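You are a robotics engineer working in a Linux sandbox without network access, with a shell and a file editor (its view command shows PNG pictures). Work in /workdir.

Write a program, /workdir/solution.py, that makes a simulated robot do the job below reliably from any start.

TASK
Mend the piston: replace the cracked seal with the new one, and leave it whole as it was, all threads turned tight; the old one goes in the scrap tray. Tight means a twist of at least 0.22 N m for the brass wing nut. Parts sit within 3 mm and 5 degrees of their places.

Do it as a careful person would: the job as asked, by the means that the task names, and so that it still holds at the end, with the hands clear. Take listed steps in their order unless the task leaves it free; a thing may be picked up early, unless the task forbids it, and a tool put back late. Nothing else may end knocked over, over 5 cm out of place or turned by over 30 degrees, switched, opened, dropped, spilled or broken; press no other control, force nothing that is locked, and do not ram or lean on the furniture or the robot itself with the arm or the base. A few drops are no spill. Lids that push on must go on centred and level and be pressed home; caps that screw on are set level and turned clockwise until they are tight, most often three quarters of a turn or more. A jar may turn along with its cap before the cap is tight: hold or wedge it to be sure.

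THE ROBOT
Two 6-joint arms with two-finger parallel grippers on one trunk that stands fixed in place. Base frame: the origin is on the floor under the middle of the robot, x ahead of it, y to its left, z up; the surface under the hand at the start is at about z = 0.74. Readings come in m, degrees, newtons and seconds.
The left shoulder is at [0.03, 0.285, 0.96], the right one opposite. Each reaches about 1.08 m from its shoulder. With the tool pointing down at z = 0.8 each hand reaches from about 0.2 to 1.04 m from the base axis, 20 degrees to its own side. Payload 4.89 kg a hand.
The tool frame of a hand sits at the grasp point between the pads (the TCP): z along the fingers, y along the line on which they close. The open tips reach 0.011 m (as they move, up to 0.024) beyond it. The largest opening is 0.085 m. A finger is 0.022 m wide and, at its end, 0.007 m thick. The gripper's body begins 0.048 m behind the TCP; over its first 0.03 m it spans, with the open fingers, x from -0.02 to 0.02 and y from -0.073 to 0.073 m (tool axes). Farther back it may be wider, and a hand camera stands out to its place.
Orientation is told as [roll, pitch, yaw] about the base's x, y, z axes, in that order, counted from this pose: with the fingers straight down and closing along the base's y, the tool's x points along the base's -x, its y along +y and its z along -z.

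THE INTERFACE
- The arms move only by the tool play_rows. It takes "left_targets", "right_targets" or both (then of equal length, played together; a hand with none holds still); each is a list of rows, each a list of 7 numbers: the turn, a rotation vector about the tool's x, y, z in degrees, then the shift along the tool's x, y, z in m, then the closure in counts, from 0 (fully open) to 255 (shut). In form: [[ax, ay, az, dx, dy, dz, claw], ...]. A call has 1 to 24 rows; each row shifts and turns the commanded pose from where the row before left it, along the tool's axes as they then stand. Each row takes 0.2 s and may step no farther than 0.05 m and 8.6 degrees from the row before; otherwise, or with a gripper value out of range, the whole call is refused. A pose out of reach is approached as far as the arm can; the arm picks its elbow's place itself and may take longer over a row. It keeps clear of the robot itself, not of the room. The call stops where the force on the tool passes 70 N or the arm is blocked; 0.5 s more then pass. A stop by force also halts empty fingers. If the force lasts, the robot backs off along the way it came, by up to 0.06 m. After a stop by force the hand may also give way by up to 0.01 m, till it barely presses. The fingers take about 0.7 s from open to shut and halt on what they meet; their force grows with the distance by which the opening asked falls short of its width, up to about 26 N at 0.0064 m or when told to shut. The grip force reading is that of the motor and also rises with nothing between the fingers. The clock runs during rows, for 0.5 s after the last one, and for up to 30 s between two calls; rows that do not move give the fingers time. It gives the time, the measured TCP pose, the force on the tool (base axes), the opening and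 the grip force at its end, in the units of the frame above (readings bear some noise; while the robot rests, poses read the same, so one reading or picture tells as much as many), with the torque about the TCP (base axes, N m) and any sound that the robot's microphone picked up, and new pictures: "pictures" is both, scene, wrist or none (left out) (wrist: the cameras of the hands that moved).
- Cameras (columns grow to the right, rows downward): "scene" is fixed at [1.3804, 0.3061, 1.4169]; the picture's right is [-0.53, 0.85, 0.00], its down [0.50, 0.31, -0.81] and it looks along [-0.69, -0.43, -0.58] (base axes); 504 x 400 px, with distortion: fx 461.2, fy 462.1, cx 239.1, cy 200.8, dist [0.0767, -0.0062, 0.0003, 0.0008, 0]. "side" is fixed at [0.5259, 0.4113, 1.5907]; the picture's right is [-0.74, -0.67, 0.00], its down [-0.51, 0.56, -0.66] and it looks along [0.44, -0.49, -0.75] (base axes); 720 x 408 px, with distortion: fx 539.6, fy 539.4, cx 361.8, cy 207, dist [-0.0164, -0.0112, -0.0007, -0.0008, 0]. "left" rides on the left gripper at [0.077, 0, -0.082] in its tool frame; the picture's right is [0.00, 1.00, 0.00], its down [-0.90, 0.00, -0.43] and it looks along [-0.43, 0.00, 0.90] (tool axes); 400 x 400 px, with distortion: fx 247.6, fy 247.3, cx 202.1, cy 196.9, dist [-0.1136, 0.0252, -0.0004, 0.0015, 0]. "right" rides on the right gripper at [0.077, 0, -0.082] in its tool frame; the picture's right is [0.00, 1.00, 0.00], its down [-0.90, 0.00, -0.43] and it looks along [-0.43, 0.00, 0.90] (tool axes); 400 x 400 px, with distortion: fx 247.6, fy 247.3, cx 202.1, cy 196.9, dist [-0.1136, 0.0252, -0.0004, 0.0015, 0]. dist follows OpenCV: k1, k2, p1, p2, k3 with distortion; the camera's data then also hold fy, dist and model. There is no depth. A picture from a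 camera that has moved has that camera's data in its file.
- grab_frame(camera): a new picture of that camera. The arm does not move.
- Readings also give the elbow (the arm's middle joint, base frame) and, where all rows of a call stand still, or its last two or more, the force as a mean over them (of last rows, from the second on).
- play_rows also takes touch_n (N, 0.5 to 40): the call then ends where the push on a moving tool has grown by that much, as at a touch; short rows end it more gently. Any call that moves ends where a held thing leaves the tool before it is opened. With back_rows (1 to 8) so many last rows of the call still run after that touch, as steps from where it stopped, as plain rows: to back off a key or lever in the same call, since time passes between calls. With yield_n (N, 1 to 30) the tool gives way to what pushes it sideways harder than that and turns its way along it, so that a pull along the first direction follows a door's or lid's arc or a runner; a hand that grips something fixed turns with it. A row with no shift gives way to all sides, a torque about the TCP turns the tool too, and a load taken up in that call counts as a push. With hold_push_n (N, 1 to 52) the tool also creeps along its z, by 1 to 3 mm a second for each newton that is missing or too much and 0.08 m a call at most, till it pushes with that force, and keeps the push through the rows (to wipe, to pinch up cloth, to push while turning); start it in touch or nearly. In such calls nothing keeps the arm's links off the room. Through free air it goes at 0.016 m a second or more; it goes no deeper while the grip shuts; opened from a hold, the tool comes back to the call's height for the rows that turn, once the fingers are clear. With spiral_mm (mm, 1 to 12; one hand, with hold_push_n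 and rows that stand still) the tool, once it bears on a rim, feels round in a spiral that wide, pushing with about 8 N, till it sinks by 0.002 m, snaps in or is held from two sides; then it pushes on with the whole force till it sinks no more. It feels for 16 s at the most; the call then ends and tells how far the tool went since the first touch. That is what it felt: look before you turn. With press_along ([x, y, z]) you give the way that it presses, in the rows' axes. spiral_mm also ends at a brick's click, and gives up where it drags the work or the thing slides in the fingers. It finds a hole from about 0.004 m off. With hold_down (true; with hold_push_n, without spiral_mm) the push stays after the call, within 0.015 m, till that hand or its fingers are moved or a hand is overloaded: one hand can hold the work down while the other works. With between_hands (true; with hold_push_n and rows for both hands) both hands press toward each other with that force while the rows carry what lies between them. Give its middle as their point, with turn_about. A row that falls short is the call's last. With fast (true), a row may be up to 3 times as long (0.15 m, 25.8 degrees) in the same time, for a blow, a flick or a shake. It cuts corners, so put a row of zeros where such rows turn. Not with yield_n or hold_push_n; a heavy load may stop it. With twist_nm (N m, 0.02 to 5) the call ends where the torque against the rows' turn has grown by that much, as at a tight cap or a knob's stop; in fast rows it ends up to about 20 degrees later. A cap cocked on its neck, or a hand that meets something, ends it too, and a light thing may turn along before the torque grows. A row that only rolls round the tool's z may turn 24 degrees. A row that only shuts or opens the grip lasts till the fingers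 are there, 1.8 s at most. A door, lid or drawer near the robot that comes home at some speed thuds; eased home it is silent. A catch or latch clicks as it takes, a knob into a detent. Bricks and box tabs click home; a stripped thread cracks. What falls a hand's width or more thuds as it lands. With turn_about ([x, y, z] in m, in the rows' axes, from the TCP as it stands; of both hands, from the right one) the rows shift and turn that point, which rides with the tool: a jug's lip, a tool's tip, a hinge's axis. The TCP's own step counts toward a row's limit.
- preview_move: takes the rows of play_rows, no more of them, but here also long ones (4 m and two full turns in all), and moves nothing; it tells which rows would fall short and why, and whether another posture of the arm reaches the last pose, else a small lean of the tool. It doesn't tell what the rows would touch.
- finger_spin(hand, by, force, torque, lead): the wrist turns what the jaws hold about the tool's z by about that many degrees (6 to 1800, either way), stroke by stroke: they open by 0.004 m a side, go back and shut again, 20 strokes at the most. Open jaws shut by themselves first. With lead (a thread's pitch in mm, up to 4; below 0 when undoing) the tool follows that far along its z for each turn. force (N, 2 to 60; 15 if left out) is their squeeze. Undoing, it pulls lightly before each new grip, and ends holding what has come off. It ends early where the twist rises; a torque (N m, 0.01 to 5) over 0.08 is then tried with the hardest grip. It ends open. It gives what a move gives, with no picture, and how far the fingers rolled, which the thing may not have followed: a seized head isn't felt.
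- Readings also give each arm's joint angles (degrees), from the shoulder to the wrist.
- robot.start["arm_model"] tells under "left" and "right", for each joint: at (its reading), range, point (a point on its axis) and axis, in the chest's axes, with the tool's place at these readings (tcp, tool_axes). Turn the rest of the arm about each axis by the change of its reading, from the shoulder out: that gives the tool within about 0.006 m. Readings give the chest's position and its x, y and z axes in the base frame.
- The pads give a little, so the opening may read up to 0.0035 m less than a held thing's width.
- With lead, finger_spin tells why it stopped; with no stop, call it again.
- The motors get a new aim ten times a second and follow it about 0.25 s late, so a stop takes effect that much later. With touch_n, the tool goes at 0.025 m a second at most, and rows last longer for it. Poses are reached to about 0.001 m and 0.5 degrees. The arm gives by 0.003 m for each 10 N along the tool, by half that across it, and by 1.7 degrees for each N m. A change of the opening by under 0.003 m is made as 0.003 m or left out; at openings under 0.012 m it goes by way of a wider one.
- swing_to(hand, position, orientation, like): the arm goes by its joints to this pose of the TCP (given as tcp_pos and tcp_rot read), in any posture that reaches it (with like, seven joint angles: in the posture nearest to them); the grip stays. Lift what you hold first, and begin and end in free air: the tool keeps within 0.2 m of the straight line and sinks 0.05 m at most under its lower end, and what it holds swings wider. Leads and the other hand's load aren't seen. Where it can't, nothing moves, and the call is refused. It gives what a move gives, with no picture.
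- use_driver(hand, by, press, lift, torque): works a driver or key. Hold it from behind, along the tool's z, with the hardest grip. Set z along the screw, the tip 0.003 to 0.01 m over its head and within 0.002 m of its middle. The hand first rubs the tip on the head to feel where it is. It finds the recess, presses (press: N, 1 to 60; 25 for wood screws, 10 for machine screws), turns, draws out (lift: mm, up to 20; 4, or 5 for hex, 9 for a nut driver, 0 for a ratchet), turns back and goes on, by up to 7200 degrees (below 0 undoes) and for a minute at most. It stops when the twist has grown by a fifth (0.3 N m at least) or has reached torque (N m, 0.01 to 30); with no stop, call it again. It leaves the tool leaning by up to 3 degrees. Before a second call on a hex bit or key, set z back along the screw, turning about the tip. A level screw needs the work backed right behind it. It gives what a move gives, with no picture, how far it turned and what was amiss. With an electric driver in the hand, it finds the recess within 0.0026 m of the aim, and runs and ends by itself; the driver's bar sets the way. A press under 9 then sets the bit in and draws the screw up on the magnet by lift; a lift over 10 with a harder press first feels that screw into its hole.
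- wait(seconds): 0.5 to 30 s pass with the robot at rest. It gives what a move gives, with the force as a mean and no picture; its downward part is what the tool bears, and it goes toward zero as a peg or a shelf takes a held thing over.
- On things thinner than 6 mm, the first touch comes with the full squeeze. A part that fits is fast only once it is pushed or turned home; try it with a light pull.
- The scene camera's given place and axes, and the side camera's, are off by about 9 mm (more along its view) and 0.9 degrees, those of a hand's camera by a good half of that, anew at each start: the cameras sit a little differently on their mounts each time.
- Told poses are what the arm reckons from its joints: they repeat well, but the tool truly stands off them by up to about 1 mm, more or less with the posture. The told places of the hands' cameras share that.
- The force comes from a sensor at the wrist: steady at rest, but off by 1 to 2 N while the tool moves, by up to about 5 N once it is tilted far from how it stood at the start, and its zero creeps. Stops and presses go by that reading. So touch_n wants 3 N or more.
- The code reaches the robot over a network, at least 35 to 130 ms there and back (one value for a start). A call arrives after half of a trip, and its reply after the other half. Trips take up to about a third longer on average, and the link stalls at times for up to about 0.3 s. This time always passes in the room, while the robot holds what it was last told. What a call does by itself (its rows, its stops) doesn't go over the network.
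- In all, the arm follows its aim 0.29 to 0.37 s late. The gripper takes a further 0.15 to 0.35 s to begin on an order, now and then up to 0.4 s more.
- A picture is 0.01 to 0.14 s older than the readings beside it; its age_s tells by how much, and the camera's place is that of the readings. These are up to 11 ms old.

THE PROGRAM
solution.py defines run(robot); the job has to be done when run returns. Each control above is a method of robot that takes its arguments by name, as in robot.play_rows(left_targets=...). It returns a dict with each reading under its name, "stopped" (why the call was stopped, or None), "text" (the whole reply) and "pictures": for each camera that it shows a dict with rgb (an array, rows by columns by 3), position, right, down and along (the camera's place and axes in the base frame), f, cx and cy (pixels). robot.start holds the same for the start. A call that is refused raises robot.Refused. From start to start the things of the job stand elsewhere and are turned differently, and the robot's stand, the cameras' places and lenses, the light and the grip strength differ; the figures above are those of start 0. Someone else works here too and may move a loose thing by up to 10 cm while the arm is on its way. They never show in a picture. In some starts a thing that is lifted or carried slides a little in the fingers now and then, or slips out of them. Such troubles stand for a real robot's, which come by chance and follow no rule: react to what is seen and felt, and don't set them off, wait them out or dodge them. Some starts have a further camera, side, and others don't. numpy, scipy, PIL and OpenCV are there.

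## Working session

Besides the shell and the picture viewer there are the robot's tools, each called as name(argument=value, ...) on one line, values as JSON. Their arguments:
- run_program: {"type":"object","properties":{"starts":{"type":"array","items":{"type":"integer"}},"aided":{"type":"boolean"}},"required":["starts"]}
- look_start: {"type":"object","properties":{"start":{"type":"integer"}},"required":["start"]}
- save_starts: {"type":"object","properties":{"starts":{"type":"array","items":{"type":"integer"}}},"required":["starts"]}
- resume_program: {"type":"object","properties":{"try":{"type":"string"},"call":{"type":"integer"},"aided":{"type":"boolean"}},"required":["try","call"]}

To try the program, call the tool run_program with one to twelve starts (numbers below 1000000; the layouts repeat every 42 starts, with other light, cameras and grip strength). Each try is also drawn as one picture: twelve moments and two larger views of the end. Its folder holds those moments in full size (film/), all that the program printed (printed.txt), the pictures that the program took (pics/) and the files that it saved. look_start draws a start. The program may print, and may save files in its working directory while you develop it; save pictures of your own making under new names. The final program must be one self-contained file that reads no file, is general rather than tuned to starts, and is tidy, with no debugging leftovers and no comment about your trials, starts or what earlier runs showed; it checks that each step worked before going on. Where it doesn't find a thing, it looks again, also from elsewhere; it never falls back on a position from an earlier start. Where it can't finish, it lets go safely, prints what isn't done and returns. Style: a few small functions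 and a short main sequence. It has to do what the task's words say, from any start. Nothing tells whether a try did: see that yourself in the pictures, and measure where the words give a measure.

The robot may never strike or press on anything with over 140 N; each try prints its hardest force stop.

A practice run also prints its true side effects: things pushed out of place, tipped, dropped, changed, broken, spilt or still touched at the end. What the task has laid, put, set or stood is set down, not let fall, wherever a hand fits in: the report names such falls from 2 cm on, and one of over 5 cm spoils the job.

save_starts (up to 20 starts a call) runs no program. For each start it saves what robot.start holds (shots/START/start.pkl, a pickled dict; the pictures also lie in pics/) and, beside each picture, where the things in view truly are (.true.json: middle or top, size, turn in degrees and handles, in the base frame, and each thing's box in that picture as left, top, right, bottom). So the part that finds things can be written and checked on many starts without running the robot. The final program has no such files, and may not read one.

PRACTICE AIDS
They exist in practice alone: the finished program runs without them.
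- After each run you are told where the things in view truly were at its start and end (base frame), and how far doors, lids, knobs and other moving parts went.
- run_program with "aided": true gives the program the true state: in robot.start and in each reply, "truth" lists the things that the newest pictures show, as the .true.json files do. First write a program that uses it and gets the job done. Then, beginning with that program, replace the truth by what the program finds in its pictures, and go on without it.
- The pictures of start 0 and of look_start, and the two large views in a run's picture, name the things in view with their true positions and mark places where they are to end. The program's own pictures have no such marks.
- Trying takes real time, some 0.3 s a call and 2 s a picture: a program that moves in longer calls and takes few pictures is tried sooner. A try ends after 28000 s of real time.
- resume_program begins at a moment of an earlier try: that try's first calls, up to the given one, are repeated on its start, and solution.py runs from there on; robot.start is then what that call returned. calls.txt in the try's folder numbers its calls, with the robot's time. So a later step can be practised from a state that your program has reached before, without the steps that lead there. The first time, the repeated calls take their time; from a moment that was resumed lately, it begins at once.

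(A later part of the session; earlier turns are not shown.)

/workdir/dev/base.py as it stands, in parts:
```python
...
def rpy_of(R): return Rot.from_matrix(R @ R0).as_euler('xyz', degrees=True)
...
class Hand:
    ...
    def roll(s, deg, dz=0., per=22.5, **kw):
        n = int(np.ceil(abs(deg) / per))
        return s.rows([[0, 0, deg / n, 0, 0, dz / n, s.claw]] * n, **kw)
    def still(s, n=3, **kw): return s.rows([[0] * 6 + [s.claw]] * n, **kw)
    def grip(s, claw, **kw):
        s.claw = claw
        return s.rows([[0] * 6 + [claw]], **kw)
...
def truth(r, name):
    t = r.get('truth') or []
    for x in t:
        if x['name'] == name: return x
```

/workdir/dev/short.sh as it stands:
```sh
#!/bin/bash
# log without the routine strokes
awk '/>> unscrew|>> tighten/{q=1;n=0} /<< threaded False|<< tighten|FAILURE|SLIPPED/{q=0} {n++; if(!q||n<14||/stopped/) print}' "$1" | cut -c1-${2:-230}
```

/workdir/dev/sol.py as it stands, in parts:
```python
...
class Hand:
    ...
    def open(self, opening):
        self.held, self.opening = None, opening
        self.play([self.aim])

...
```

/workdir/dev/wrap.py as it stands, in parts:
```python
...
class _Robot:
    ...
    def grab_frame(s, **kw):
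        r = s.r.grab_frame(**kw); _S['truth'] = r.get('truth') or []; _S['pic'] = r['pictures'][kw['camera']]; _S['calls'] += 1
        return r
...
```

```bash
cd /workdir && for s in 12 26 0 7 17 33; do echo "== $s"; grep -n "WINGS" runs/014_start$s/log.txt | cut -c1-100; awk '/>> tighten/{q=1} q' runs/014_start$s/log.txt | cut -c1-200 | (head -4; echo ...; tail -16); done
```

```text
== 12
19:  18.4 c11    WINGS 0 edge [0.29 -0.59] [1.53 0.11]
 338.5 c181      >> tighten
 339.4 c182        play l 1  [778.0 -110.7 884.6] [17.0 -0.2] e [0.2 -0.2 1.0] F [-0.9 -0.2 2.0] Mz 0.01 w 18.4 q4 24 
 343.7 c183        play l 18 {'twist_nm': 0.12} [779.2 -109.6 883.8] [-117.9 -0.2] e [0.3 -0.1 0.8] F [0.3 -0.7 2.8] Mz 0.06 w 18.4 q4 24 
 343.7 c183        >> threaded
...
0 -110.6 874.3] [9.3 -0.2] e [0.0 0.0 0.0] F [-0.8 0.0 -0.4] Mz 0.17 w 18.4 q4 25 
 493.1 c247        play l 1  [779.0 -110.5 874.3] [6.2 -0.2] e [0.0 0.1 0.0] F [-0.7 -0.3 -0.1] Mz 0.17 w 18.4 q4 25 
 494.0 c248        play l 1  [778.9 -110.5 874.3] [3.2 -0.2] e [-0.1 0.1 0.0] F [-0.4 -0.7 -0.2] Mz 0.24 w 18.4 q4 25 
 494.9 c249        play l 1  [778.9 -110.5 874.3] [0.5 -0.1] e [-0.1 0.1 0.0] F [-0.6 -0.1 -0.2] Mz 0.24 w 18.4 q4 25 
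 495.8 c250        play l 1  [778.8 -110.5 874.3] [-2.7 -0.1] e [-0.2 0.1 0.0] F [-0.5 -0.5 -0.5] Mz 0.29 w 18.4 q4 25 
 496.7 c251        play l 1  [778.8 -110.5 874.3] [-5.6 -0.1] e [-0.2 0.1 0.0] F [-0.6 -0.9 -1.0] Mz 0.33 w 18.9 q4 25 
 497.6 c252        play l 1  [778.8 -110.5 874.3] [-8.4 -0.4] e [-0.2 0.1 0.0] F [-0.5 -0.3 -0.4] Mz 0.38 w 18.9 q4 26 
 499.3 c253        play l 1  [778.8 -110.5 874.4] [-9.2 -0.4] e [-0.2 0.1 0.1] F [-0.5 -0.4 -0.5] Mz 0.02 w 66.5 q4 26 
 500.8 c254        play l 3  [778.5 -110.3 914.8] [-9.2 -0.4] e [-0.5 0.3 -0.2] F [-0.4 -0.7 -0.7] Mz 0.00 w 66.5 q4 20 
 500.8 c254        << tighten True
 500.8 c254      << slide_on True
 500.8 c254  >> clear_away
 501.7 c255    play l 1  [778.5 -110.3 915.3] [-9.2 -0.4] e [-0.5 0.3 0.3] F [-0.2 -0.7 -0.8] Mz 0.01 w 66.5 q4 19 
 506.1 c256    play l 18  [347.7 212.1 1128.7] [0.4 -0.2] e [-3.3 -2.5 -1.3] F [0.2 -0.9 0.0] Mz 0.00 w 66.5 q4 110 
 507.2 c257    play l 2  [351.5 215.0 1130.6] [-0.1 0.2] e [0.5 0.4 0.6] F [-0.3 -0.5 -0.4] Mz 0.00 w 66.5 q4 109 
== 26
22:  25.8 c13    WINGS 0 edge [0.33 -0.54] [1.55 0.16]
 356.6 c184      >> tighten
 357.6 c185        play l 1  [780.5 -59.9 883.8] [17.1 -0.2] e [0.2 0.6 1.0] F [0.6 -0.6 2.4] Mz 0.02 w 19.6 q4 38 
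 362.0 c186        play l 18 {'twist_nm': 0.12} [779.5 -60.9 883.2] [-114.9 -0.3] e [-0.2 0.2 0.9] F [-2.1 -1.2 3.0] Mz 0.07 w 19.6 q4 38 
 362.0 c186        >> threaded
...
 529.5 c260        play l 1  [780.3 -60.6 873.6] [-40.0 -0.6] e [0.2 -0.4 0.0] F [0.0 -0.9 -1.2] Mz 0.28 w 18.4 q4 40 
 530.4 c261        play l 1  [780.3 -60.6 873.6] [-43.0 -0.6] e [0.2 -0.4 0.0] F [0.2 -1.1 -1.4] Mz 0.30 w 18.8 q4 40 
 531.4 c262        play l 1  [780.5 -60.7 873.5] [-46.1 -0.5] e [0.4 -0.5 -0.1] F [1.3 -3.5 -0.6] Mz 0.33 w 18.8 q4 39 
 532.4 c263        play l 1  [780.3 -60.5 873.6] [-49.1 -0.5] e [0.2 -0.3 0.0] F [-0.4 -1.5 -0.1] Mz 0.28 w 18.8 q4 39 
 533.4 c264        play l 1  [780.3 -60.4 873.6] [-52.2 -0.5] e [0.2 -0.2 0.0] F [-0.9 -0.3 -1.0] Mz 0.28 w 19.2 q4 39 
 534.3 c265        play l 1  [780.1 -60.3 873.6] [-54.9 -0.5] e [-0.0 -0.1 0.0] F [-0.5 -0.6 -0.9] Mz 0.33 w 19.2 q4 40 
 535.3 c266        play l 1  [780.1 -60.3 873.5] [-58.1 -0.5] e [-0.0 -0.1 -0.1] F [-0.1 -1.4 -0.6] Mz 0.33 w 19.2 q4 40 
 536.3 c267        play l 1  [780.1 -60.3 873.5] [-60.9 -0.5] e [-0.0 -0.1 -0.1] F [-0.8 -1.8 -0.3] Mz 0.36 w 19.2 q4 40 
 538.1 c268        play l 1  [780.1 -60.3 873.6] [-61.8 -0.5] e [0.0 -0.1 0.0] F [-0.5 -1.3 -1.0] Mz 0.02 w 65.6 q4 40 
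 539.4 c269        play l 3  [780.1 -60.3 915.0] [-61.8 -0.5] e [0.0 -0.1 0.0] F [-0.5 -0.4 -0.8] Mz 0.01 w 65.6 q4 35 
 539.4 c269        << tighten True
 539.4 c269      << slide_on True
 539.4 c269  >> clear_away
 540.4 c270    play l 1  [780.2 -60.3 914.8] [-61.8 -0.5] e [0.1 -0.1 -0.2] F [-0.6 -0.4 -0.9] Mz 0.01 w 65.6 q4 35 
 544.7 c271    play l 17  [372.6 249.8 1129.6] [0.2 0.0] e [-1.4 -2.3 -0.3] F [-0.1 -1.2 -1.0] Mz 0.01 w 65.6 q4 110 
 545.9 c272    play l 2  [373.9 252.7 1130.6] [0.2 0.1] e [-0.1 0.6 0.7] F [-0.3 -0.8 -0.7] Mz 0.01 w 65.6 q4 110 
== 0
19:  20.5 c11    WINGS 0 edge [0.36 -0.58] [1.59 0.11]
 402.6 c215      >> tighten
 403.4 c216        play r 1  [829.2 -109.9 884.5] [16.8 0.0] e [-0.5 1.0 1.0] F [0.3 0.2 2.3] Mz 0.01 w 19.5 q4 51 
 406.6 c217        play r 13 {'twist_nm': 0.12} [829.7 -109.1 884.1] [-77.7 -0.3] e [-0.1 1.5 1.0] F [1.3 0.8 3.6] Mz 0.05 w 19.5 q4 50 
 406.6 c217        >> threaded
...
 582.1 c309        play r 1  [829.2 -109.4 874.1] [-31.9 0.2] e [-0.5 0.3 -0.3] F [0.4 0.2 0.2] Mz 0.21 w 18.2 q4 52 
 583.0 c310        play r 1  [829.2 -109.4 874.1] [-34.8 0.2] e [-0.5 0.3 -0.3] F [0.6 0.1 0.2] Mz 0.29 w 18.2 q4 52 
 583.8 c311        play r 1  [829.2 -109.3 874.1] [-37.6 0.2] e [-0.5 0.4 -0.3] F [0.9 -0.2 0.4] Mz 0.25 w 18.2 q4 52 
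 584.7 c312        play r 1  [829.1 -109.2 874.1] [-40.9 0.3] e [-0.6 0.5 -0.3] F [0.6 -0.2 0.2] Mz 0.29 w 18.9 q4 52 
 585.5 c313        play r 1  [829.0 -109.0 874.0] [-43.7 0.3] e [-0.7 0.7 -0.4] F [0.1 0.6 -0.3] Mz 0.25 w 18.9 q4 52 
 586.4 c314        play r 1  [829.3 -109.2 874.1] [-47.0 0.4] e [-0.4 0.4 -0.3] F [1.0 0.2 0.0] Mz 0.24 w 19.2 q4 52 
 587.2 c315        play r 1  [829.6 -109.5 874.1] [-49.7 0.4] e [-0.2 0.0 -0.3] F [2.1 -1.0 0.4] Mz 0.30 w 19.2 q4 52 
 588.0 c316        play r 1  [829.7 -109.8 874.1] [-52.5 0.3] e [-0.2 -0.3 -0.3] F [0.7 -1.6 0.3] Mz 0.57 w 19.5 q4 52 
 589.5 c317        play r 1  [829.7 -109.7 874.1] [-53.3 0.4] e [-0.2 -0.3 -0.3] F [0.2 0.1 0.0] Mz 0.00 w 65.6 q4 52 
 590.8 c318        play r 3  [829.8 -109.7 914.5] [-53.3 0.3] e [-0.1 -0.3 -0.5] F [1.3 -0.5 0.1] Mz 0.00 w 65.6 q4 48 
 590.8 c318        << tighten True
 590.8 c318      << slide_on True
 590.8 c318  >> clear_away
 591.6 c319    play r 1  [829.7 -109.6 914.3] [-53.3 0.3] e [-0.2 -0.2 -0.7] F [0.8 0.1 0.1] Mz 0.00 w 65.6 q4 48 
 595.7 c320    play r 16  [375.3 -255.9 1129.6] [0.2 -0.1] e [0.4 -3.0 -0.5] F [0.9 -0.1 0.1] Mz -0.03 w 65.6 q4 110 
 596.7 c321    play r 2  [374.6 -252.7 1129.8] [0.2 0.0] e [-0.3 0.2 -0.3] F [0.2 -0.2 0.0] Mz -0.02 w 65.6 q4 110 
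== 7
19:  19.8 c11    WINGS 0 edge [0.34 -0.54] [1.54 0.11]
 412.9 c214      >> tighten
 413.9 c215        play l 1  [779.2 -110.4 884.4] [16.9 0.0] e [-0.3 -0.8 1.0] F [-1.8 1.9 3.1] Mz 0.01 w 19.4 q4 23 
 418.3 c216        play l 18 {'twist_nm': 0.12} [780.6 -109.4 884.1] [-117.9 0.0] e [0.7 -0.0 1.3] F [1.3 1.5 2.5] Mz 0.04 w 19.4 q4 22 
 418.3 c216        >> threaded
...
 587.6 c291        play l 1  [780.4 -109.9 873.5] [-21.9 -0.2] e [-0.2 0.2 -0.1] F [-0.4 -0.7 0.8] Mz 0.11 w 19.4 q4 25 
 588.5 c292        play l 1  [780.3 -109.8 873.5] [-24.9 -0.2] e [-0.3 0.4 -0.1] F [-1.2 0.8 0.5] Mz 0.05 w 19.4 q4 24 
 589.5 c293        play l 1  [780.6 -110.1 873.5] [-28.1 -0.1] e [0.1 0.2 -0.1] F [-1.5 0.9 0.5] Mz 0.02 w 19.1 q4 24 
 590.5 c294        play l 1  [780.6 -110.1 873.5] [-30.8 -0.1] e [0.1 0.3 -0.1] F [-0.6 0.3 0.5] Mz -0.02 w 19.1 q4 24 
 591.4 c295        play l 1  [780.6 -110.1 873.6] [-34.0 -0.1] e [0.2 0.4 0.0] F [-1.1 0.0 0.2] Mz -0.10 w 18.7 q4 24 
 592.5 c296        play l 1  [780.6 -110.1 873.6] [-36.8 -0.1] e [0.2 0.5 0.0] F [-1.2 0.1 -0.9] Mz 0.05 w 18.4 q4 24 
 593.5 c297        play l 1  [780.6 -110.2 873.6] [-39.7 -0.1] e [0.3 0.5 0.0] F [-1.4 0.5 0.2] Mz 0.26 w 18.4 q4 24 
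 594.4 c298        play l 1  [780.4 -110.1 873.6] [-42.1 -0.1] e [0.2 0.6 0.0] F [1.5 1.4 0.0] Mz 0.36 w 18.7 q4 24 
 596.2 c299        play l 1  [780.1 -110.7 873.6] [-43.1 -0.1] e [-0.1 0.1 -0.0] F [-0.5 -0.4 0.4] Mz 0.00 w 66.2 q4 24 
 597.5 c300        play l 3  [780.1 -110.7 915.4] [-43.1 -0.2] e [-0.1 0.1 0.4] F [-0.9 -0.4 -0.3] Mz -0.01 w 66.2 q4 17 
 597.5 c300        << tighten True
 597.5 c300      << slide_on True
 597.5 c300  >> clear_away
 598.5 c301    play l 1  [780.1 -110.7 915.2] [-43.1 -0.1] e [-0.2 0.1 0.2] F [-1.5 -0.5 -0.1] Mz -0.02 w 66.2 q4 17 
 603.0 c302    play l 18  [323.7 180.9 1129.4] [0.1 0.0] e [-1.1 -0.8 -0.5] F [-1.4 0.4 0.2] Mz 0.00 w 66.2 q4 110 
 604.2 c303    play l 2  [325.0 181.7 1130.0] [0.0 0.0] e [0.2 -0.0 0.1] F [-1.7 1.0 -0.4] Mz 0.00 w 66.2 q4 110 
== 17
19:  22.3 c11    WINGS 0 edge [0.33 -0.59] [1.54 0.11]
 364.8 c192      >> tighten
 365.7 c193        play r 1  [831.4 -109.4 884.1] [16.4 -0.4] e [0.7 0.5 1.0] F [-0.1 -0.8 3.0] Mz 0.01 w 19.5 q4 51 
 369.4 c194        play r 13 {'twist_nm': 0.12} [830.2 -111.4 883.6] [-78.0 -0.4] e [0.1 -0.3 0.9] F [-1.3 -3.8 3.8] Mz 0.05 w 19.5 q4 51 
 369.4 c194        >> threaded
...
 532.9 c264        play r 1  [830.3 -109.8 875.0] [-5.6 0.0] e [-0.0 -0.2 -0.1] F [-0.1 -0.8 -0.2] Mz 0.01 w 19.2 q4 51 
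 533.8 c265        play r 1  [830.3 -109.8 875.0] [-8.7 0.0] e [-0.0 -0.2 -0.1] F [0.7 -0.9 -0.2] Mz -0.04 w 18.7 q4 51 
 534.7 c266        play r 1  [830.3 -109.8 875.0] [-11.8 0.0] e [-0.0 -0.2 -0.1] F [-0.1 -0.2 -0.3] Mz 0.01 w 18.5 q4 51 
 535.6 c267        play r 1  [830.2 -109.8 875.0] [-14.3 -0.0] e [-0.1 -0.2 -0.1] F [0.0 0.0 -0.7] Mz 0.15 w 18.5 q4 51 
 536.6 c268        play r 1  [830.2 -109.8 875.0] [-17.1 0.0] e [-0.1 -0.2 -0.1] F [-0.3 -0.8 0.3] Mz 0.21 w 18.5 q4 51 
 537.5 c269        play r 1  [830.2 -109.8 875.0] [-20.0 0.0] e [-0.1 -0.2 -0.1] F [0.0 -1.2 0.9] Mz 0.23 w 18.5 q4 51 
 538.4 c270        play r 1  [830.2 -109.8 875.0] [-23.2 -0.0] e [-0.1 -0.2 -0.1] F [-0.3 -1.1 0.5] Mz 0.30 w 18.5 q4 51 
 539.3 c271        play r 1  [830.1 -109.8 875.0] [-26.0 0.0] e [-0.2 -0.2 -0.1] F [0.2 -0.8 0.3] Mz 0.34 w 18.5 q4 51 
 540.9 c272        play r 1  [830.1 -109.8 875.1] [-26.9 -0.0] e [-0.2 -0.2 0.0] F [0.4 -0.5 -0.3] Mz 0.01 w 66.0 q4 51 
 542.0 c273        play r 2  [830.1 -110.0 915.0] [-26.9 0.0] e [-0.2 -0.4 0.0] F [0.1 -0.2 0.6] Mz -0.01 w 66.0 q4 48 
 542.0 c273        << tighten True
 542.0 c273      << slide_on True
 542.0 c273  >> clear_away
 542.9 c274    play r 1  [830.1 -109.9 914.9] [-26.9 -0.0] e [-0.2 -0.3 -0.1] F [0.1 -0.4 0.5] Mz -0.01 w 66.0 q4 48 
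 548.4 c275    play r 17  [407.5 -338.1 1129.0] [0.3 -0.1] e [1.6 -3.3 -1.0] F [0.9 -0.6 -0.3] Mz -0.01 w 66.0 q4 110 
 549.5 c276    play r 2  [405.7 -335.4 1130.2] [0.3 -0.0] e [-0.2 -0.6 0.2] F [0.7 -0.8 -0.3] Mz -0.01 w 66.0 q4 110 
== 33
19:  19.3 c11    WINGS 0 edge [0.35 -0.50] [1.54 0.16]
 396.8 c204      >> tighten
 397.6 c205        play r 1  [830.6 -60.6 884.5] [16.7 0.2] e [0.6 1.1 1.0] F [-0.5 -1.2 1.9] Mz -0.03 w 19.7 q4 44 
 402.9 c206        play r 13 {'twist_nm': 0.12} [830.7 -60.6 884.1] [-74.2 0.1] e [0.4 0.4 1.0] F [-3.0 -1.6 2.8] Mz 0.02 w 19.7 q4 43 
 402.9 c206        >> threaded
...
 573.0 c292        play r 1  [830.5 -60.4 874.8] [-26.8 0.4] e [-0.1 -0.1 0.0] F [0.9 -0.2 -0.7] Mz 0.19 w 18.4 q4 44 
 573.9 c293        play r 1  [830.6 -60.4 874.8] [-29.8 0.4] e [-0.0 -0.0 0.0] F [0.6 -0.5 -0.4] Mz 0.24 w 18.4 q4 44 
 574.7 c294        play r 1  [830.6 -60.4 874.8] [-32.7 0.4] e [-0.1 0.0 0.0] F [0.6 -0.8 0.2] Mz 0.23 w 18.4 q4 44 
 575.6 c295        play r 1  [830.6 -60.5 874.8] [-35.9 0.4] e [-0.2 -0.0 0.0] F [0.8 -0.2 -0.4] Mz 0.25 w 18.4 q4 44 
 576.4 c296        play r 1  [830.7 -60.5 874.7] [-38.7 0.4] e [-0.2 0.1 -0.1] F [0.8 0.0 -0.5] Mz 0.23 w 18.4 q4 44 
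 577.3 c297        play r 1  [830.8 -60.6 874.8] [-41.7 0.4] e [-0.2 0.0 0.0] F [1.0 -1.0 -0.2] Mz 0.21 w 18.9 q4 44 
 578.2 c298        play r 1  [830.7 -60.6 874.8] [-45.0 0.4] e [-0.3 0.1 0.0] F [-0.2 0.1 -0.9] Mz 0.24 w 19.2 q4 44 
 579.0 c299        play r 1  [830.6 -60.5 874.8] [-47.7 0.4] e [-0.5 0.3 0.0] F [-0.2 -0.3 0.9] Mz 0.30 w 19.2 q4 44 
 579.9 c300        play r 1  [830.7 -60.5 874.8] [-50.1 0.5] e [-0.5 0.3 0.0] F [-2.5 1.6 0.5] Mz 0.60 w 20.0 q4 44 
 581.3 c301        play r 1  [830.8 -60.8 874.8] [-51.3 0.1] e [-0.4 0.1 0.0] F [-0.6 -0.1 0.5] Mz 0.01 w 65.9 q4 44 
 582.6 c302        play r 3  [831.0 -61.0 915.0] [-51.3 0.1] e [-0.2 -0.1 0.0] F [0.3 -0.3 -0.5] Mz -0.03 w 65.9 q4 40 
 582.6 c302        << tighten True
 582.6 c302      << slide_on True
 582.6 c302  >> clear_away
 583.4 c303    play r 1  [831.0 -60.9 914.9] [-51.3 0.1] e [-0.2 -0.0 -0.1] F [0.3 -0.7 -0.4] Mz -0.02 w 65.9 q4 40 
 587.6 c304    play r 17  [366.1 -239.1 1129.8] [0.0 0.0] e [-0.3 -1.2 -0.3] F [0.2 0.3 -0.5] Mz -0.02 w 65.9 q4 110 
```

```bash
cd /workdir && for s in 12 26; do echo "== $s";  awk '/>> tighten/{q=1} q' runs/014_start$s/log.txt | cut -c1-220 | tail -22; done; grep -c "SLIPPED" runs/014_*/log.txt; grep -h "take False\|slide_on False\|seated False\|NOT SEEN\|in_tray False" runs/014_*/log.txt | cut -c1-150
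```

```text
== 12
 477.1 c239        play l 1  [778.9 -110.4 875.0] [62.3 -0.1] e [0.3 -0.2 -0.0] F [-0.7 -0.7 -1.0] Mz 0.02 w 18.4 q4 25 
 482.6 c240        play l 24 {'twist_nm': 0.12} [779.1 -110.6 874.1] [-117.7 -0.1] e [0.5 -0.4 -0.1] F [0.0 -0.3 -0.2] Mz 0.05 w 18.4 q4 25 
 484.1 c241        play l 1  [779.1 -110.7 874.1] [-117.7 -0.1] e [0.5 -0.5 -0.1] F [-0.5 -0.1 -0.5] Mz 0.01 w 66.0 q4 25 
 485.0 c242        play l 1  [779.1 -110.7 874.1] [-117.7 -0.1] e [0.5 -0.5 -0.1] F [-0.3 -0.3 -0.5] Mz 0.01 w 66.0 q4 25 
 487.3 c243        play l 8  [779.1 -110.8 874.5] [62.4 -0.1] e [0.5 -0.6 0.3] F [-0.2 -0.5 0.1] Mz 0.01 w 66.0 q4 25 
 489.0 c244        play l 1  [779.0 -110.7 874.5] [62.3 -0.1] e [0.4 -0.5 0.3] F [-0.7 -0.1 0.0] Mz 0.03 w 18.4 q4 26 
 491.3 c245        play l 24 {'twist_nm': 0.12} [779.0 -110.6 874.3] [11.4 -0.2] e [0.4 -0.4 0.9] F [-0.2 0.0 -0.8] Mz -0.11 w 18.4 q4 25 stopped in row 8 (left hand): the torque grew by the amount asked; the commanded p
 492.2 c246        play l 1  [779.0 -110.6 874.3] [9.3 -0.2] e [0.0 0.0 0.0] F [-0.8 0.0 -0.4] Mz 0.17 w 18.4 q4 25 
 493.1 c247        play l 1  [779.0 -110.5 874.3] [6.2 -0.2] e [0.0 0.1 0.0] F [-0.7 -0.3 -0.1] Mz 0.17 w 18.4 q4 25 
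 494.0 c248        play l 1  [778.9 -110.5 874.3] [3.2 -0.2] e [-0.1 0.1 0.0] F [-0.4 -0.7 -0.2] Mz 0.24 w 18.4 q4 25 
 494.9 c249        play l 1  [778.9 -110.5 874.3] [0.5 -0.1] e [-0.1 0.1 0.0] F [-0.6 -0.1 -0.2] Mz 0.24 w 18.4 q4 25 
 495.8 c250        play l 1  [778.8 -110.5 874.3] [-2.7 -0.1] e [-0.2 0.1 0.0] F [-0.5 -0.5 -0.5] Mz 0.29 w 18.4 q4 25 
 496.7 c251        play l 1  [778.8 -110.5 874.3] [-5.6 -0.1] e [-0.2 0.1 0.0] F [-0.6 -0.9 -1.0] Mz 0.33 w 18.9 q4 25 
 497.6 c252        play l 1  [778.8 -110.5 874.3] [-8.4 -0.4] e [-0.2 0.1 0.0] F [-0.5 -0.3 -0.4] Mz 0.38 w 18.9 q4 26 
 499.3 c253        play l 1  [778.8 -110.5 874.4] [-9.2 -0.4] e [-0.2 0.1 0.1] F [-0.5 -0.4 -0.5] Mz 0.02 w 66.5 q4 26 
 500.8 c254        play l 3  [778.5 -110.3 914.8] [-9.2 -0.4] e [-0.5 0.3 -0.2] F [-0.4 -0.7 -0.7] Mz 0.00 w 66.5 q4 20 
 500.8 c254        << tighten True
 500.8 c254      << slide_on True
 500.8 c254  >> clear_away
 501.7 c255    play l 1  [778.5 -110.3 915.3] [-9.2 -0.4] e [-0.5 0.3 0.3] F [-0.2 -0.7 -0.8] Mz 0.01 w 66.5 q4 19 
 506.1 c256    play l 18  [347.7 212.1 1128.7] [0.4 -0.2] e [-3.3 -2.5 -1.3] F [0.2 -0.9 0.0] Mz 0.00 w 66.5 q4 110 
 507.2 c257    play l 2  [351.5 215.0 1130.6] [-0.1 0.2] e [0.5 0.4 0.6] F [-0.3 -0.5 -0.4] Mz 0.00 w 66.5 q4 109 
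== 26
 523.6 c254        play l 1  [780.2 -60.3 873.6] [-22.0 -0.3] e [0.1 -0.1 0.0] F [0.0 -1.1 -1.0] Mz 0.22 w 18.4 q4 39 
 524.6 c255        play l 1  [780.2 -60.3 873.6] [-25.4 -0.3] e [0.1 -0.1 0.0] F [0.1 -1.1 -1.3] Mz 0.22 w 18.4 q4 39 
 525.6 c256        play l 1  [780.3 -60.4 873.6] [-28.2 -0.3] e [0.2 -0.2 0.0] F [-0.2 -0.8 -0.5] Mz 0.24 w 18.4 q4 39 
 526.5 c257        play l 1  [780.3 -60.4 873.6] [-31.0 -0.3] e [0.2 -0.2 0.0] F [0.4 -1.8 -0.9] Mz 0.26 w 18.4 q4 39 
 527.5 c258        play l 1  [780.3 -60.5 873.6] [-34.3 -0.5] e [0.2 -0.3 0.0] F [-0.1 -0.5 -0.9] Mz 0.22 w 18.4 q4 40 
 528.5 c259        play l 1  [780.3 -60.5 873.6] [-37.0 -0.5] e [0.2 -0.3 0.0] F [-0.1 -0.6 -0.6] Mz 0.28 w 18.4 q4 40 
 529.5 c260        play l 1  [780.3 -60.6 873.6] [-40.0 -0.6] e [0.2 -0.4 0.0] F [0.0 -0.9 -1.2] Mz 0.28 w 18.4 q4 40 
 530.4 c261        play l 1  [780.3 -60.6 873.6] [-43.0 -0.6] e [0.2 -0.4 0.0] F [0.2 -1.1 -1.4] Mz 0.30 w 18.8 q4 40 
 531.4 c262        play l 1  [780.5 -60.7 873.5] [-46.1 -0.5] e [0.4 -0.5 -0.1] F [1.3 -3.5 -0.6] Mz 0.33 w 18.8 q4 39 
 532.4 c263        play l 1  [780.3 -60.5 873.6] [-49.1 -0.5] e [0.2 -0.3 0.0] F [-0.4 -1.5 -0.1] Mz 0.28 w 18.8 q4 39 
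 533.4 c264        play l 1  [780.3 -60.4 873.6] [-52.2 -0.5] e [0.2 -0.2 0.0] F [-0.9 -0.3 -1.0] Mz 0.28 w 19.2 q4 39 
 534.3 c265        play l 1  [780.1 -60.3 873.6] [-54.9 -0.5] e [-0.0 -0.1 0.0] F [-0.5 -0.6 -0.9] Mz 0.33 w 19.2 q4 40 
 535.3 c266        play l 1  [780.1 -60.3 873.5] [-58.1 -0.5] e [-0.0 -0.1 -0.1] F [-0.1 -1.4 -0.6] Mz 0.33 w 19.2 q4 40 
 536.3 c267        play l 1  [780.1 -60.3 873.5] [-60.9 -0.5] e [-0.0 -0.1 -0.1] F [-0.8 -1.8 -0.3] Mz 0.36 w 19.2 q4 40 
 538.1 c268        play l 1  [780.1 -60.3 873.6] [-61.8 -0.5] e [0.0 -0.1 0.0] F [-0.5 -1.3 -1.0] Mz 0.02 w 65.6 q4 40 
 539.4 c269        play l 3  [780.1 -60.3 915.0] [-61.8 -0.5] e [0.0 -0.1 0.0] F [-0.5 -0.4 -0.8] Mz 0.01 w 65.6 q4 35 
 539.4 c269        << tighten True
 539.4 c269      << slide_on True
 539.4 c269  >> clear_away
 540.4 c270    play l 1  [780.2 -60.3 914.8] [-61.8 -0.5] e [0.1 -0.1 -0.2] F [-0.6 -0.4 -0.9] Mz 0.01 w 65.6 q4 35 
 544.7 c271    play l 17  [372.6 249.8 1129.6] [0.2 0.0] e [-1.4 -2.3 -0.3] F [-0.1 -1.2 -1.0] Mz 0.01 w 65.6 q4 110 
 545.9 c272    play l 2  [373.9 252.7 1130.6] [0.2 0.1] e [-0.1 0.6 0.7] F [-0.3 -0.8 -0.7] Mz 0.01 w 65.6 q4 110 
runs/014_start0/log.txt:0
runs/014_start12/log.txt:0
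runs/014_start17/log.txt:0
runs/014_start18/log.txt:0
runs/014_start22/log.txt:0
runs/014_start26/log.txt:0
runs/014_start28/log.txt:2
runs/014_start33/log.txt:0
runs/014_start40/log.txt:4
runs/014_start7/log.txt:0
runs/014_start8/log.txt:0
runs/014_start9/log.txt:1
   4.0 c3    NOT SEEN leaflet None
  19.3 c11    NOT SEEN leaflet ([0.877, -0.412, 0.873], 0)
  19.8 c11    NOT SEEN new seal ([0.56, 0.068, 0.749], 0)
 256.7 c140          << take False
 266.4 c140          << take False
 333.9 c173      << slide_on False
```

```bash
cd /workdir && cat dev/base.py | head -60; echo ------; cat dev/e8.py | head -60; tail -5 runs/014_start12/calls.txt | cut -c1-200; grep -il "sound\|crack\b" runs/014_*/log.txt; grep -ih "sound" runs/014_*/log.txt | cut -c1-50,130-400 | head -20
```

```text
import numpy as np, cv2, pickle, json, time
from scipy.spatial.transform import Rotation as Rot
R0 = np.diag([-1., 1., -1.])
def rot_of(rpy): return Rot.from_euler('xyz', rpy, degrees=True).as_matrix() @ R0
def rpy_of(R): return Rot.from_matrix(R @ R0).as_euler('xyz', degrees=True)
def rv(v): return Rot.from_rotvec(np.radians(v)).as_matrix()
class Hand:
    def __init__(s, robot, side, claw=0):
        s.robot, s.side, s.claw = robot, side, claw
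        s.take(robot.start); s.sync()
    def sync(s): s.cp, s.cR = s.p.copy(), s.R.copy()
    def take(s, r):
        s.r = r
        s.p = np.array(r[s.side + '_tcp_pos'], float); s.R = rot_of(r[s.side + '_tcp_rot'])
        s.F = np.array(r[s.side + '_ft_force'], float); s.M = np.array(r[s.side + '_moment'], float)
        s.w = r[s.side + '_gripper_width']; s.q = r[s.side + '_joint angles']
        return r
    def say(s, tag=''):
        extra = [l for l in s.r['text'].split('\n') if not l.startswith(('left', 'right', 'chest', 'time_s'))]
        print(f"{tag:10s} t={s.r['time_s']:.1f} p={np.round(s.p,4)} e={np.round((s.p-s.cp)*1000,1)} rpy={np.round(rpy_of(s.R),1)} F={s.F} M={s.M} w={s.w} ff={s.r[s.side+'_finger_force']} q7={s.q[6]} stop={s.r['stopped']} {extra or ''}")
    def rows(s, rows, **kw):
        r = s.take(s.robot.play_rows(**{s.side + '_targets': [[float(v) for v in r] for r in rows]}, **kw))
        for x in rows:
            s.cp = s.cp + s.cR @ np.array(x[3:6]); s.cR = s.cR @ rv(x[:3])
        if r['stopped'] or 'hold_push_n' in kw or 'yield_n' in kw: s.sync()
        return r
    def plan(s, p, R, step=0.04, turn=8., n=None):
        w = Rot.from_matrix(s.cR.T @ R).as_rotvec(degrees=True); d = np.array(p) - s.cp
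        n = n or max(1, int(np.ceil(max(np.linalg.norm(d) / step, np.linalg.norm(w) / turn))))
        return [[*(w / n), *((s.cR @ rv(w * k / n)).T @ d / n), s.claw] for k in range(n)]
    def move(s, p, R=None, step=0.04, turn=8., still=0, **kw):
        R = s.cR if R is None else R
        rows = s.plan(p, R, step, turn) + [[0] * 6 + [s.claw]] * still
        for k in range(0, len(rows), 24):
            r = s.rows(rows[k:k + 24], **kw)
            if r['stopped']: break
        return r
    def by(s, d, **kw): return s.move(s.cp + np.array(d), **kw)
    def roll(s, deg, dz=0., per=22.5, **kw):
        n = int(np.ceil(abs(deg) / per))
        return s.rows([[0, 0, deg / n, 0, 0, dz / n, s.claw]] * n, **kw)
    def still(s, n=3, **kw): return s.rows([[0] * 6 + [s.claw]] * n, **kw)
    def grip(s, claw, **kw):
        s.claw = claw
        return s.rows([[0] * 6 + [claw]], **kw)
    def snap(s, name, cam=None):
        r = s.robot.grab_frame(camera=cam or s.side)
        pic = r['pictures'][cam or s.side]
        pickle.dump(dict(pic=pic, p=s.p, R=s.R, w=s.w, truth=r.get('truth'), side=s.side), open(name + '.pkl', 'wb'))
        cv2.imwrite(name + '.png', pic['rgb'][:, :, ::-1])
        return r
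def down(yaw, pitch=0., roll=0.):
    return rv([0, 0, yaw]) @ rv([0, pitch, 0]) @ rv([roll, 0, 0]) @ R0
def truth(r, name):
    t = r.get('truth') or []
    for x in t:
        if x['name'] == name: return x
------
def run(robot):
    L, Rr = Hand(robot, 'left'), Hand(robot, 'right')
    L.move([0.6, 0.3, 1.2], down(60)); L.move([0.6, 0.3, 1.2], down(60, 65)); L.snap('a')
    r = Rr.move([0.38, -0.45, 1.15], down(0)); open('log.txt', 'w').write(r['text']); L.snap('b')
    print(r['stopped'], r['right_tcp_pos'], r['right_elbow'], r['right_joint angles'], [l for l in r['text'].split('\n') if 'lean' in l or 'press' in l])
    L.move([0.6, 0.3, 1.2], down(90, 65)); L.snap('c')
253 499.3 s play_rows
254 500.8 s play_rows
255 501.7 s play_rows
256 506.1 s play_rows
257 507.2 s play_rows
```

```bash
cd /workdir && for s in 28 40 9; do echo "== $s"; dev/short.sh runs/014_start$s/log.txt 210 | grep -v " play " ; done | cut -c1-200 | grep -v ">> take\|<< take True\|>> set_down\|<< set_down True\|>> threaded\|<< threaded True"
```

```text
== 28
   0.0 c0  >> survey
   4.2 c3    look 1
   4.2 c3    SPOT leaflet 1.00 [872.6 -250.9 872.5] tilt 0 yaw -7 ('err [2.6 -3.9 -0.5]', 0, 172.0)
   4.2 c3    >> calibrate_hand
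  10.1 c5      look 2
  14.2 c7      look 3
  17.9 c9      look 4
  19.6 c11      look 5
  19.6 c11      CAL [830.3 -61.1] mount [3.2 3.0 -5.9] [[0.83, -0.06, 0.862]]
  19.6 c11    SPOT leaflet 1.00 [869.6 -248.9 872.5] tilt 0 yaw -8 ('err [-0.4 -1.9 -0.5]', 0, 172.0)
  19.6 c11    SPOT scrap tray 0.95 [1009.2 -41.1 754.0] tilt 0 yaw -1 ('err [-0.8 -1.1 10.0]', None, 180.0)
  19.6 c11    SPOT new seal 0.92 [594.6 -76.0 749.0] tilt 0 yaw 0 ('err [0.6 0.0 0.0]', 0, -18.0)
  19.6 c11    WINGS 0 edge [0.36 -0.54] [1.53 0.16]
  19.6 c11  >> remove wing nut
  25.7 c12    >> calibrate_hand
  29.9 c14      look 6
  33.4 c16      look 7
  36.9 c18      look 8
  38.3 c20      look 9
  38.3 c20      CAL [830.3 -61.8] mount [2.8 -3.1 7.1] [[0.83, -0.06, 0.862]]
  38.3 c20    >> unscrew
 193.6 c115        << threaded False
 205.8 c120  >> remove spacer
 222.4 c128  >> remove follower
 239.8 c136  >> scrap cracked seal
 242.4 c138    look 10
 242.4 c138    SPOT scrap tray 0.98 [1009.7 -41.6 754.0] tilt 0 yaw -180 ('err [-0.3 -1.6 10.0]', None, 180.0)
 242.4 c138    >> remove cracked seal
 277.4 c150    look 11
 277.4 c150    SPOT scrap tray 0.97 [1009.9 -41.1 754.0] tilt 0 yaw -0 ('err [-0.1 -1.1 10.0]', None, 180.0)
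 277.4 c150    >> fetch cracked seal
 277.4 c150      >> pick_up cracked seal
 286.5 c153        look 12
 286.5 c153        SPOT cracked seal 0.88 [590.6 -182.5 749.0] tilt 0 yaw 0 ('err [0.6 -0.5 0.0]', 0, -180.0)
 317.1 c163    >> in_tray cracked seal
 329.8 c167      look 13
 329.8 c167      SPOT cracked seal 0.86 [993.0 -41.9 753.0] tilt 0 yaw 0 ('err [-3.0 -0.9 0.0]', 0, -98.0)
 329.8 c167      SPOT scrap tray 0.95 [1009.8 -40.9 754.0] tilt 0 yaw -0 ('err [-0.2 -0.9 10.0]', None, 180.0)
 329.8 c167      << in_tray True
 329.8 c167  >> refit new seal
 335.2 c168    >> fetch new seal
 335.2 c168      >> pick_up new seal
 340.1 c171        look 14
 340.1 c171        SPOT new seal 0.97 [593.1 -78.3 749.0] tilt 0 yaw 0 ('err [-0.9 -2.3 0.0]', 0, -18.0)
 348.6 c175    >> slide_on
 367.7 c181      << slide_on True
 367.7 c181    >> seated new seal
 375.1 c184      << seated True
 375.1 c184  >> refit follower
 375.1 c184    >> fetch follower
 375.1 c184      >> pick_up follower
 377.7 c186        look 15
 377.7 c186        SPOT follower 0.90 [710.3 87.1 754.0] tilt 0 yaw 0 ('err [1.3 -1.9 0.0]', 0, -180.0)
 388.1 c191        SLIPPED in pick_up
 388.1 c191      SLIPPED in fetch
 391.5 c193    look 16
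 391.5 c193    SPOT follower 0.86 [706.7 86.8 754.0] tilt 0 yaw 0 ('err [-0.3 -2.2 0.0]', 0, 177.0)
 391.5 c193    >> fetch follower
 391.5 c193      >> pick_up follower
 394.3 c195        look 17
 394.3 c195        SPOT follower 0.90 [708.0 86.5 754.0] tilt 0 yaw 0 ('err [1.0 -2.5 0.0]', 0, 177.0)
 402.4 c199    >> slide_on
 411.2 c203      << slide_on True
 411.2 c203    >> seated follower
 417.6 c206      << seated True
 417.6 c206  >> refit spacer
 417.6 c206    >> fetch spacer
 417.6 c206      >> pick_up spacer
 419.9 c208        look 18
 419.9 c208        SPOT spacer 0.87 [799.1 57.3 748.0] tilt 0 yaw 0 ('err [0.1 -1.7 0.0]', 0, 179.0)
 428.6 c212    >> slide_on
 435.6 c216      << slide_on True
 435.6 c216    >> seated spacer
 441.3 c219      << seated True
 441.3 c219  >> refit wing nut
 441.3 c219    >> fetch wing nut
 441.3 c219      >> pick_up wing nut
 445.0 c222        look 19
 445.0 c222        SPOT wing nut 0.72 [681.5 -2.6 752.2] tilt 0 yaw 159 ('err [0.5 -1.6 0.2]', 0, 157.0)
 455.6 c226    >> slide_on
 459.4 c228      >> tighten
 636.8 c308        << tighten True
 636.8 c308      << slide_on True
 636.8 c308  >> clear_away
== 40
   0.0 c0  >> survey
   4.7 c3    look 1
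   4.7 c3    SPOT leaflet 0.99 [842.6 -271.5 872.5] tilt 0 yaw 14 ('err [-2.4 -10.5 -0.5]', 0, -167.0)
   4.7 c3    >> calibrate_hand
  10.2 c5      look 2
  14.0 c7      look 3
  17.9 c9      look 4
  19.8 c11      look 5
  19.8 c11      CAL [780.1 39.6] mount [1.1 -5.6 13.1] [[0.78, 0.04, 0.862]]
  19.8 c11    SPOT leaflet 0.99 [844.0 -261.2 872.5] tilt 0 yaw 13 ('err [-1.0 -0.2 -0.5]', 0, -167.0)
  19.8 c11    SPOT scrap tray 0.97 [957.7 58.9 754.0] tilt 0 yaw -1 ('err [-2.3 -1.1 10.0]', None, 180.0)
  19.8 c11    SPOT new seal 0.92 [836.5 -56.5 749.0] tilt 0 yaw 0 ('err [-0.5 -0.5 0.0]', 0, 108.0)
  19.8 c11    WINGS 0 edge [0.29 -0.62] [1.54 0.26]
  19.8 c11  >> remove wing nut
  19.8 c11    >> unscrew
 172.1 c100        << threaded False
 184.1 c105  >> remove spacer
 201.9 c113  >> remove follower
 220.2 c121  >> scrap cracked seal
 222.4 c123    look 6
 222.4 c123    SPOT scrap tray 0.98 [959.3 59.6 754.0] tilt 0 yaw -0 ('err [-0.7 -0.4 10.0]', None, 180.0)
 240.9 c131    >> in_tray cracked seal
 242.5 c133      look 7
 242.5 c133      SPOT cracked seal 0.88 [929.3 59.8 753.0] tilt 0 yaw 0 ('err [-2.7 -0.2 0.0]', 0, 165.0)
 242.5 c133      SPOT scrap tray 0.97 [958.8 59.7 754.0] tilt 0 yaw 180 ('err [-1.2 -0.3 10.0]', None, 180.0)
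 242.5 c133      << in_tray True
 242.5 c133  >> refit new seal
 242.5 c133    >> fetch new seal
 242.5 c133      >> pick_up new seal
 245.8 c135        look 8
 245.8 c135        SPOT new seal 0.96 [836.5 -56.3 749.0] tilt 0 yaw 0 ('err [-0.5 -0.3 0.0]', 0, 108.0)
 256.7 c140          << take False
 256.7 c140      >> pick_up new seal
 258.6 c142        look 9
 258.6 c142        SPOT new seal 0.96 [783.4 -95.0 749.0] tilt 0 yaw 0 ('err [-0.6 1.0 0.0]', 0, 108.0)
 258.6 c142      >> pick_up new seal
 261.3 c144        look 10
 261.3 c144        SPOT new seal 0.96 [782.9 -95.9 749.0] tilt 0 yaw 0 ('err [-1.1 0.1 0.0]', 0, 108.0)
 270.9 c148    >> slide_on
 279.9 c152      << slide_on True
 279.9 c152    >> seated new seal
 287.1 c155      << seated True
 287.1 c155  >> refit follower
 287.1 c155    >> fetch follower
 287.1 c155      >> pick_up follower
 289.4 c157        look 11
 289.4 c157        SPOT follower 0.90 [781.3 160.1 754.0] tilt 0 yaw 0 ('err [1.3 0.1 0.0]', 0, 180.0)
 298.1 c161    >> slide_on
 306.8 c165      << slide_on True
 306.8 c165    >> seated follower
 313.2 c168      << seated True
 313.2 c168  >> refit spacer
 313.2 c168    >> fetch spacer
 313.2 c168      >> pick_up spacer
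 315.8 c170        look 12
 315.8 c170        SPOT spacer 0.86 [630.2 39.7 748.0] tilt 0 yaw 0 ('err [0.2 -0.3 0.0]', 0, -180.0)
 325.0 c174    >> slide_on
 340.2 c180      << slide_on True
 340.2 c180    >> seated spacer
 345.6 c183      << seated True
 345.6 c183  >> refit wing nut
 345.6 c183    >> fetch wing nut
 345.6 c183      >> pick_up wing nut
 348.0 c185        look 13
 348.0 c185        SPOT wing nut 0.73 [720.4 -80.1 752.2] tilt 0 yaw -1 ('err [0.4 -0.1 0.2]', 0, 180.0)
 358.1 c190        SLIPPED in pick_up
 358.1 c190      SLIPPED in fetch
 360.3 c192    look 14
 360.3 c192    SPOT wing nut 0.76 [721.5 -110.5 748.3] tilt 122 yaw 4 ('err [-0.5 1.5 0.3]', 121, -175.0)
 360.3 c192    >> fetch wing nut
 360.3 c192      >> pick_up wing nut
 365.0 c194        look 15
 365.0 c194        SPOT wing nut 0.89 [722.1 -112.3 748.3] tilt 122 yaw 6 ('err [0.1 -0.3 0.3]', 121, -175.0)
 374.4 c199        SLIPPED in pick_up
 374.4 c199      SLIPPED in fetch
 378.6 c201    look 16
 378.6 c201    SPOT wing nut 0.76 [718.4 -122.2 748.3] tilt 122 yaw -7 ('err [-0.6 0.8 0.3]', 121, 175.0)
 378.6 c201    >> fetch wing nut
 378.6 c201      >> pick_up wing nut
 383.3 c203        look 17
 383.3 c203        SPOT wing nut 0.87 [719.4 -123.9 748.3] tilt 122 yaw -5 ('err [0.4 -0.9 0.3]', 121, 175.0)
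 403.9 c211      >> pick_up wing nut
 407.4 c213        look 18
 407.4 c213        SPOT wing nut 0.88 [621.8 25.3 748.3] tilt 122 yaw -29 ('err [-0.2 -0.7 0.3]', 121, 151.0)
 429.5 c221      >> pick_up wing nut
 433.0 c223        look 19
 433.0 c223        SPOT wing nut 0.80 [632.9 44.9 752.2] tilt 0 yaw 150 ('err [-0.1 -0.1 0.2]', 0, 150.0)
 445.9 c227    >> slide_on
 449.9 c229      >> tighten
 618.7 c304        << tighten True
 618.7 c304      << slide_on True
 618.7 c304  >> clear_away
== 9
   0.0 c0  >> survey
   4.7 c3    look 1
   4.7 c3    SPOT leaflet 0.99 [714.9 -359.3 872.5] tilt 0 yaw -5 ('err [-4.1 -4.3 -0.5]', 0, 174.0)
   4.7 c3    >> calibrate_hand
  11.0 c5      look 2
  15.4 c7      look 3
  19.1 c9      look 4
  20.9 c11      look 5
  20.9 c11      CAL [780.3 -160.3] mount [0.5 2.8 2.9] [[0.78, -0.16, 0.862]]
  20.9 c11    SPOT leaflet 0.99 [719.9 -356.4 872.5] tilt 0 yaw -6 ('err [0.9 -1.4 -0.5]', 0, 174.0)
  20.9 c11    SPOT scrap tray 0.94 [957.9 -140.3 754.0] tilt 0 yaw -1 ('err [-2.1 -0.3 10.0]', None, 180.0)
  20.9 c11    SPOT new seal 0.94 [682.5 -36.1 749.0] tilt 0 yaw 0 ('err [0.5 -0.1 0.0]', 0, 154.0)
  20.9 c11    WINGS 0 edge [0.49 -0.64] [1.58 0.12]
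  20.9 c11  >> remove wing nut
  27.7 c12    >> calibrate_hand
  31.6 c14      look 6
  35.4 c16      look 7
  39.1 c18      look 8
  41.2 c20      look 9
  41.2 c20      CAL [779.8 -160.9] mount [-0.7 -1.1 12.3] [[0.78, -0.16, 0.862]]
  41.2 c20    >> unscrew
 207.6 c111        << threaded False
 220.4 c116  >> remove spacer
 238.1 c124  >> remove follower
 251.7 c130      SLIPPED in set_down
 254.6 c132    look 10
 254.6 c132    SPOT follower 0.87 [598.7 -70.6 754.0] tilt 0 yaw 0 ('err [-0.3 -0.6 0.0]', 0, 180.0)
 254.6 c132  >> scrap cracked seal
 257.4 c134    look 11
 257.4 c134    SPOT scrap tray 0.98 [959.0 -141.0 754.0] tilt 0 yaw -180 ('err [-1.0 -1.0 10.0]', None, 180.0)
 277.6 c142    >> in_tray cracked seal
 279.0 c144      look 12
 279.0 c144      SPOT cracked seal 0.89 [957.3 -141.8 753.0] tilt 0 yaw 0 ('err [-1.7 -0.8 0.0]', 0, 180.0)
 279.0 c144      SPOT scrap tray 0.98 [959.1 -140.9 754.0] tilt 0 yaw 180 ('err [-0.9 -0.9 10.0]', None, 180.0)
 279.0 c144      << in_tray True
 279.0 c144  >> refit new seal
 279.0 c144    >> fetch new seal
 279.0 c144      >> pick_up new seal
 282.9 c146        look 13
 282.9 c146        SPOT new seal 0.95 [754.5 -67.3 749.0] tilt 0 yaw 0 ('err [-0.5 -0.3 0.0]', 0, 157.0)
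 282.9 c146      >> pick_up new seal
 287.3 c148        look 14
 287.3 c148        SPOT new seal 0.96 [754.3 -67.9 749.0] tilt 0 yaw 0 ('err [-0.7 -0.9 0.0]', 0, 157.0)
 298.1 c152    >> slide_on
 317.7 c158      << slide_on True
 317.7 c158    >> seated new seal
 324.8 c161      << seated True
 324.8 c161  >> refit follower
 324.8 c161    >> fetch follower
 324.8 c161      >> pick_up follower
 327.5 c163        look 15
 327.5 c163        SPOT follower 0.91 [600.2 -70.9 754.0] tilt 0 yaw 0 ('err [1.2 -0.9 0.0]', 0, 180.0)
 338.7 c168    >> slide_on
 347.8 c172      << slide_on True
 347.8 c172    >> seated follower
 354.5 c175      << seated True
 354.5 c175  >> refit spacer
 354.5 c175    >> fetch spacer
 354.5 c175      >> pick_up spacer
 358.4 c178        look 16
 358.4 c178        SPOT spacer 0.87 [628.8 -131.0 748.0] tilt 0 yaw 0 ('err [-0.2 0.0 0.0]', 0, -180.0)
 368.5 c182    >> slide_on
 376.3 c186      << slide_on True
 376.3 c186    >> seated spacer
 382.3 c189      << seated True
 382.3 c189  >> refit wing nut
 382.3 c189    >> fetch wing nut
 382.3 c189      >> pick_up wing nut
 384.8 c191        look 17
 384.8 c191        SPOT wing nut 0.75 [807.0 -41.1 752.2] tilt 0 yaw -22 ('err [-0.0 -0.1 0.2]', 0, 158.0)
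 395.5 c195    >> slide_on
 399.5 c197      >> tighten
 600.8 c279        << tighten True
 600.8 c279      << slide_on True
 600.8 c279  >> clear_away
```

```bash
cd /workdir && cat > dev/e9.py <<'E'

def run(robot):
    side = 'left' if robot.start['left_tcp_pos'][2] < 1.0 else 'right'
    H = Hand(robot, side, claw=165)
    out = open('log.txt', 'w')
    def rec(tag):
        H.still(3); r = robot.grab_frame(camera=side); t = truth(r, 'brass wing nut')
        extra = [l for l in H.r['text'].split('\n') if not l.startswith(('left', 'right', 'chest', 'time_s', 'truth'))]
        print(tag, 'hand %.1f' % rpy_of(H.R)[2], 'M', H.M, 'F', H.F, 'w', H.w, 'nut', t and (t['yaw'], t['centre']), extra, file=out, flush=True)
    rec('start')
    H.grip(165); rec('gap')
    for sign, top in ((1, 0.75), (-1, 0.9)):
        H.roll(sign * 110, per=5, twist_nm=0.06); rec('touch')
        for k in range(30):
            H.roll(sign * 2); rec('step')
            if abs(H.M[2]) > top: break
E
cat dev/base.py dev/e9.py > solution.py; grep -n "tighten True" runs/014_start{7,17,26}/log.txt
```

```text
runs/014_start7/log.txt:422: 597.5 c300        << tighten True
runs/014_start17/log.txt:376: 542.0 c273        << tighten True
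runs/014_start26/log.txt:371: 539.4 c269        << tighten True
```

resume_program(try="014_start12", call=253, aided=true)

```text
start 12: the program ran to its end; ended at 605 s after 137 calls; force stops 0; side effects: none; picture: runs/015_start12/film.png
truly, at the start (base frame, m): new seal middle [0.627, -0.009, 0.749], turned -118.0 degrees; brass follower middle [0.78, -0.11, 0.82], turned 180.0 degrees; steel spacer middle [0.78, -0.11, 0.842], turned 180.0 degrees; brass wing nut middle [0.78, -0.11, 0.862], turned 180.0 degrees; cracked seal middle [0.78, -0.11, 0.811], turned 180.0 degrees; scrap top [0.96, -0.09, 0.744], turned 180.0 degrees; piston leaflet middle [0.813, -0.372, 0.873], turned -163.0 degrees
truly, at the end (base frame, m): new seal middle [0.78, -0.11, 0.811], turned -119.0 degrees; brass follower middle [0.78, -0.11, 0.82], turned 180.0 degrees; steel spacer middle [0.779, -0.11, 0.842], turned -180.0 degrees; brass wing nut middle [0.78, -0.11, 0.862], turned 179.0 degrees; cracked seal middle [0.945, -0.091, 0.753], turned 136.0 degrees; scrap top [0.96, -0.09, 0.744], turned 180.0 degrees; scrap tray middle [0.96, -0.09, 0.754], turned 180.0 degrees; piston leaflet middle [0.813, -0.372, 0.873], turned -163.0 degrees
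```

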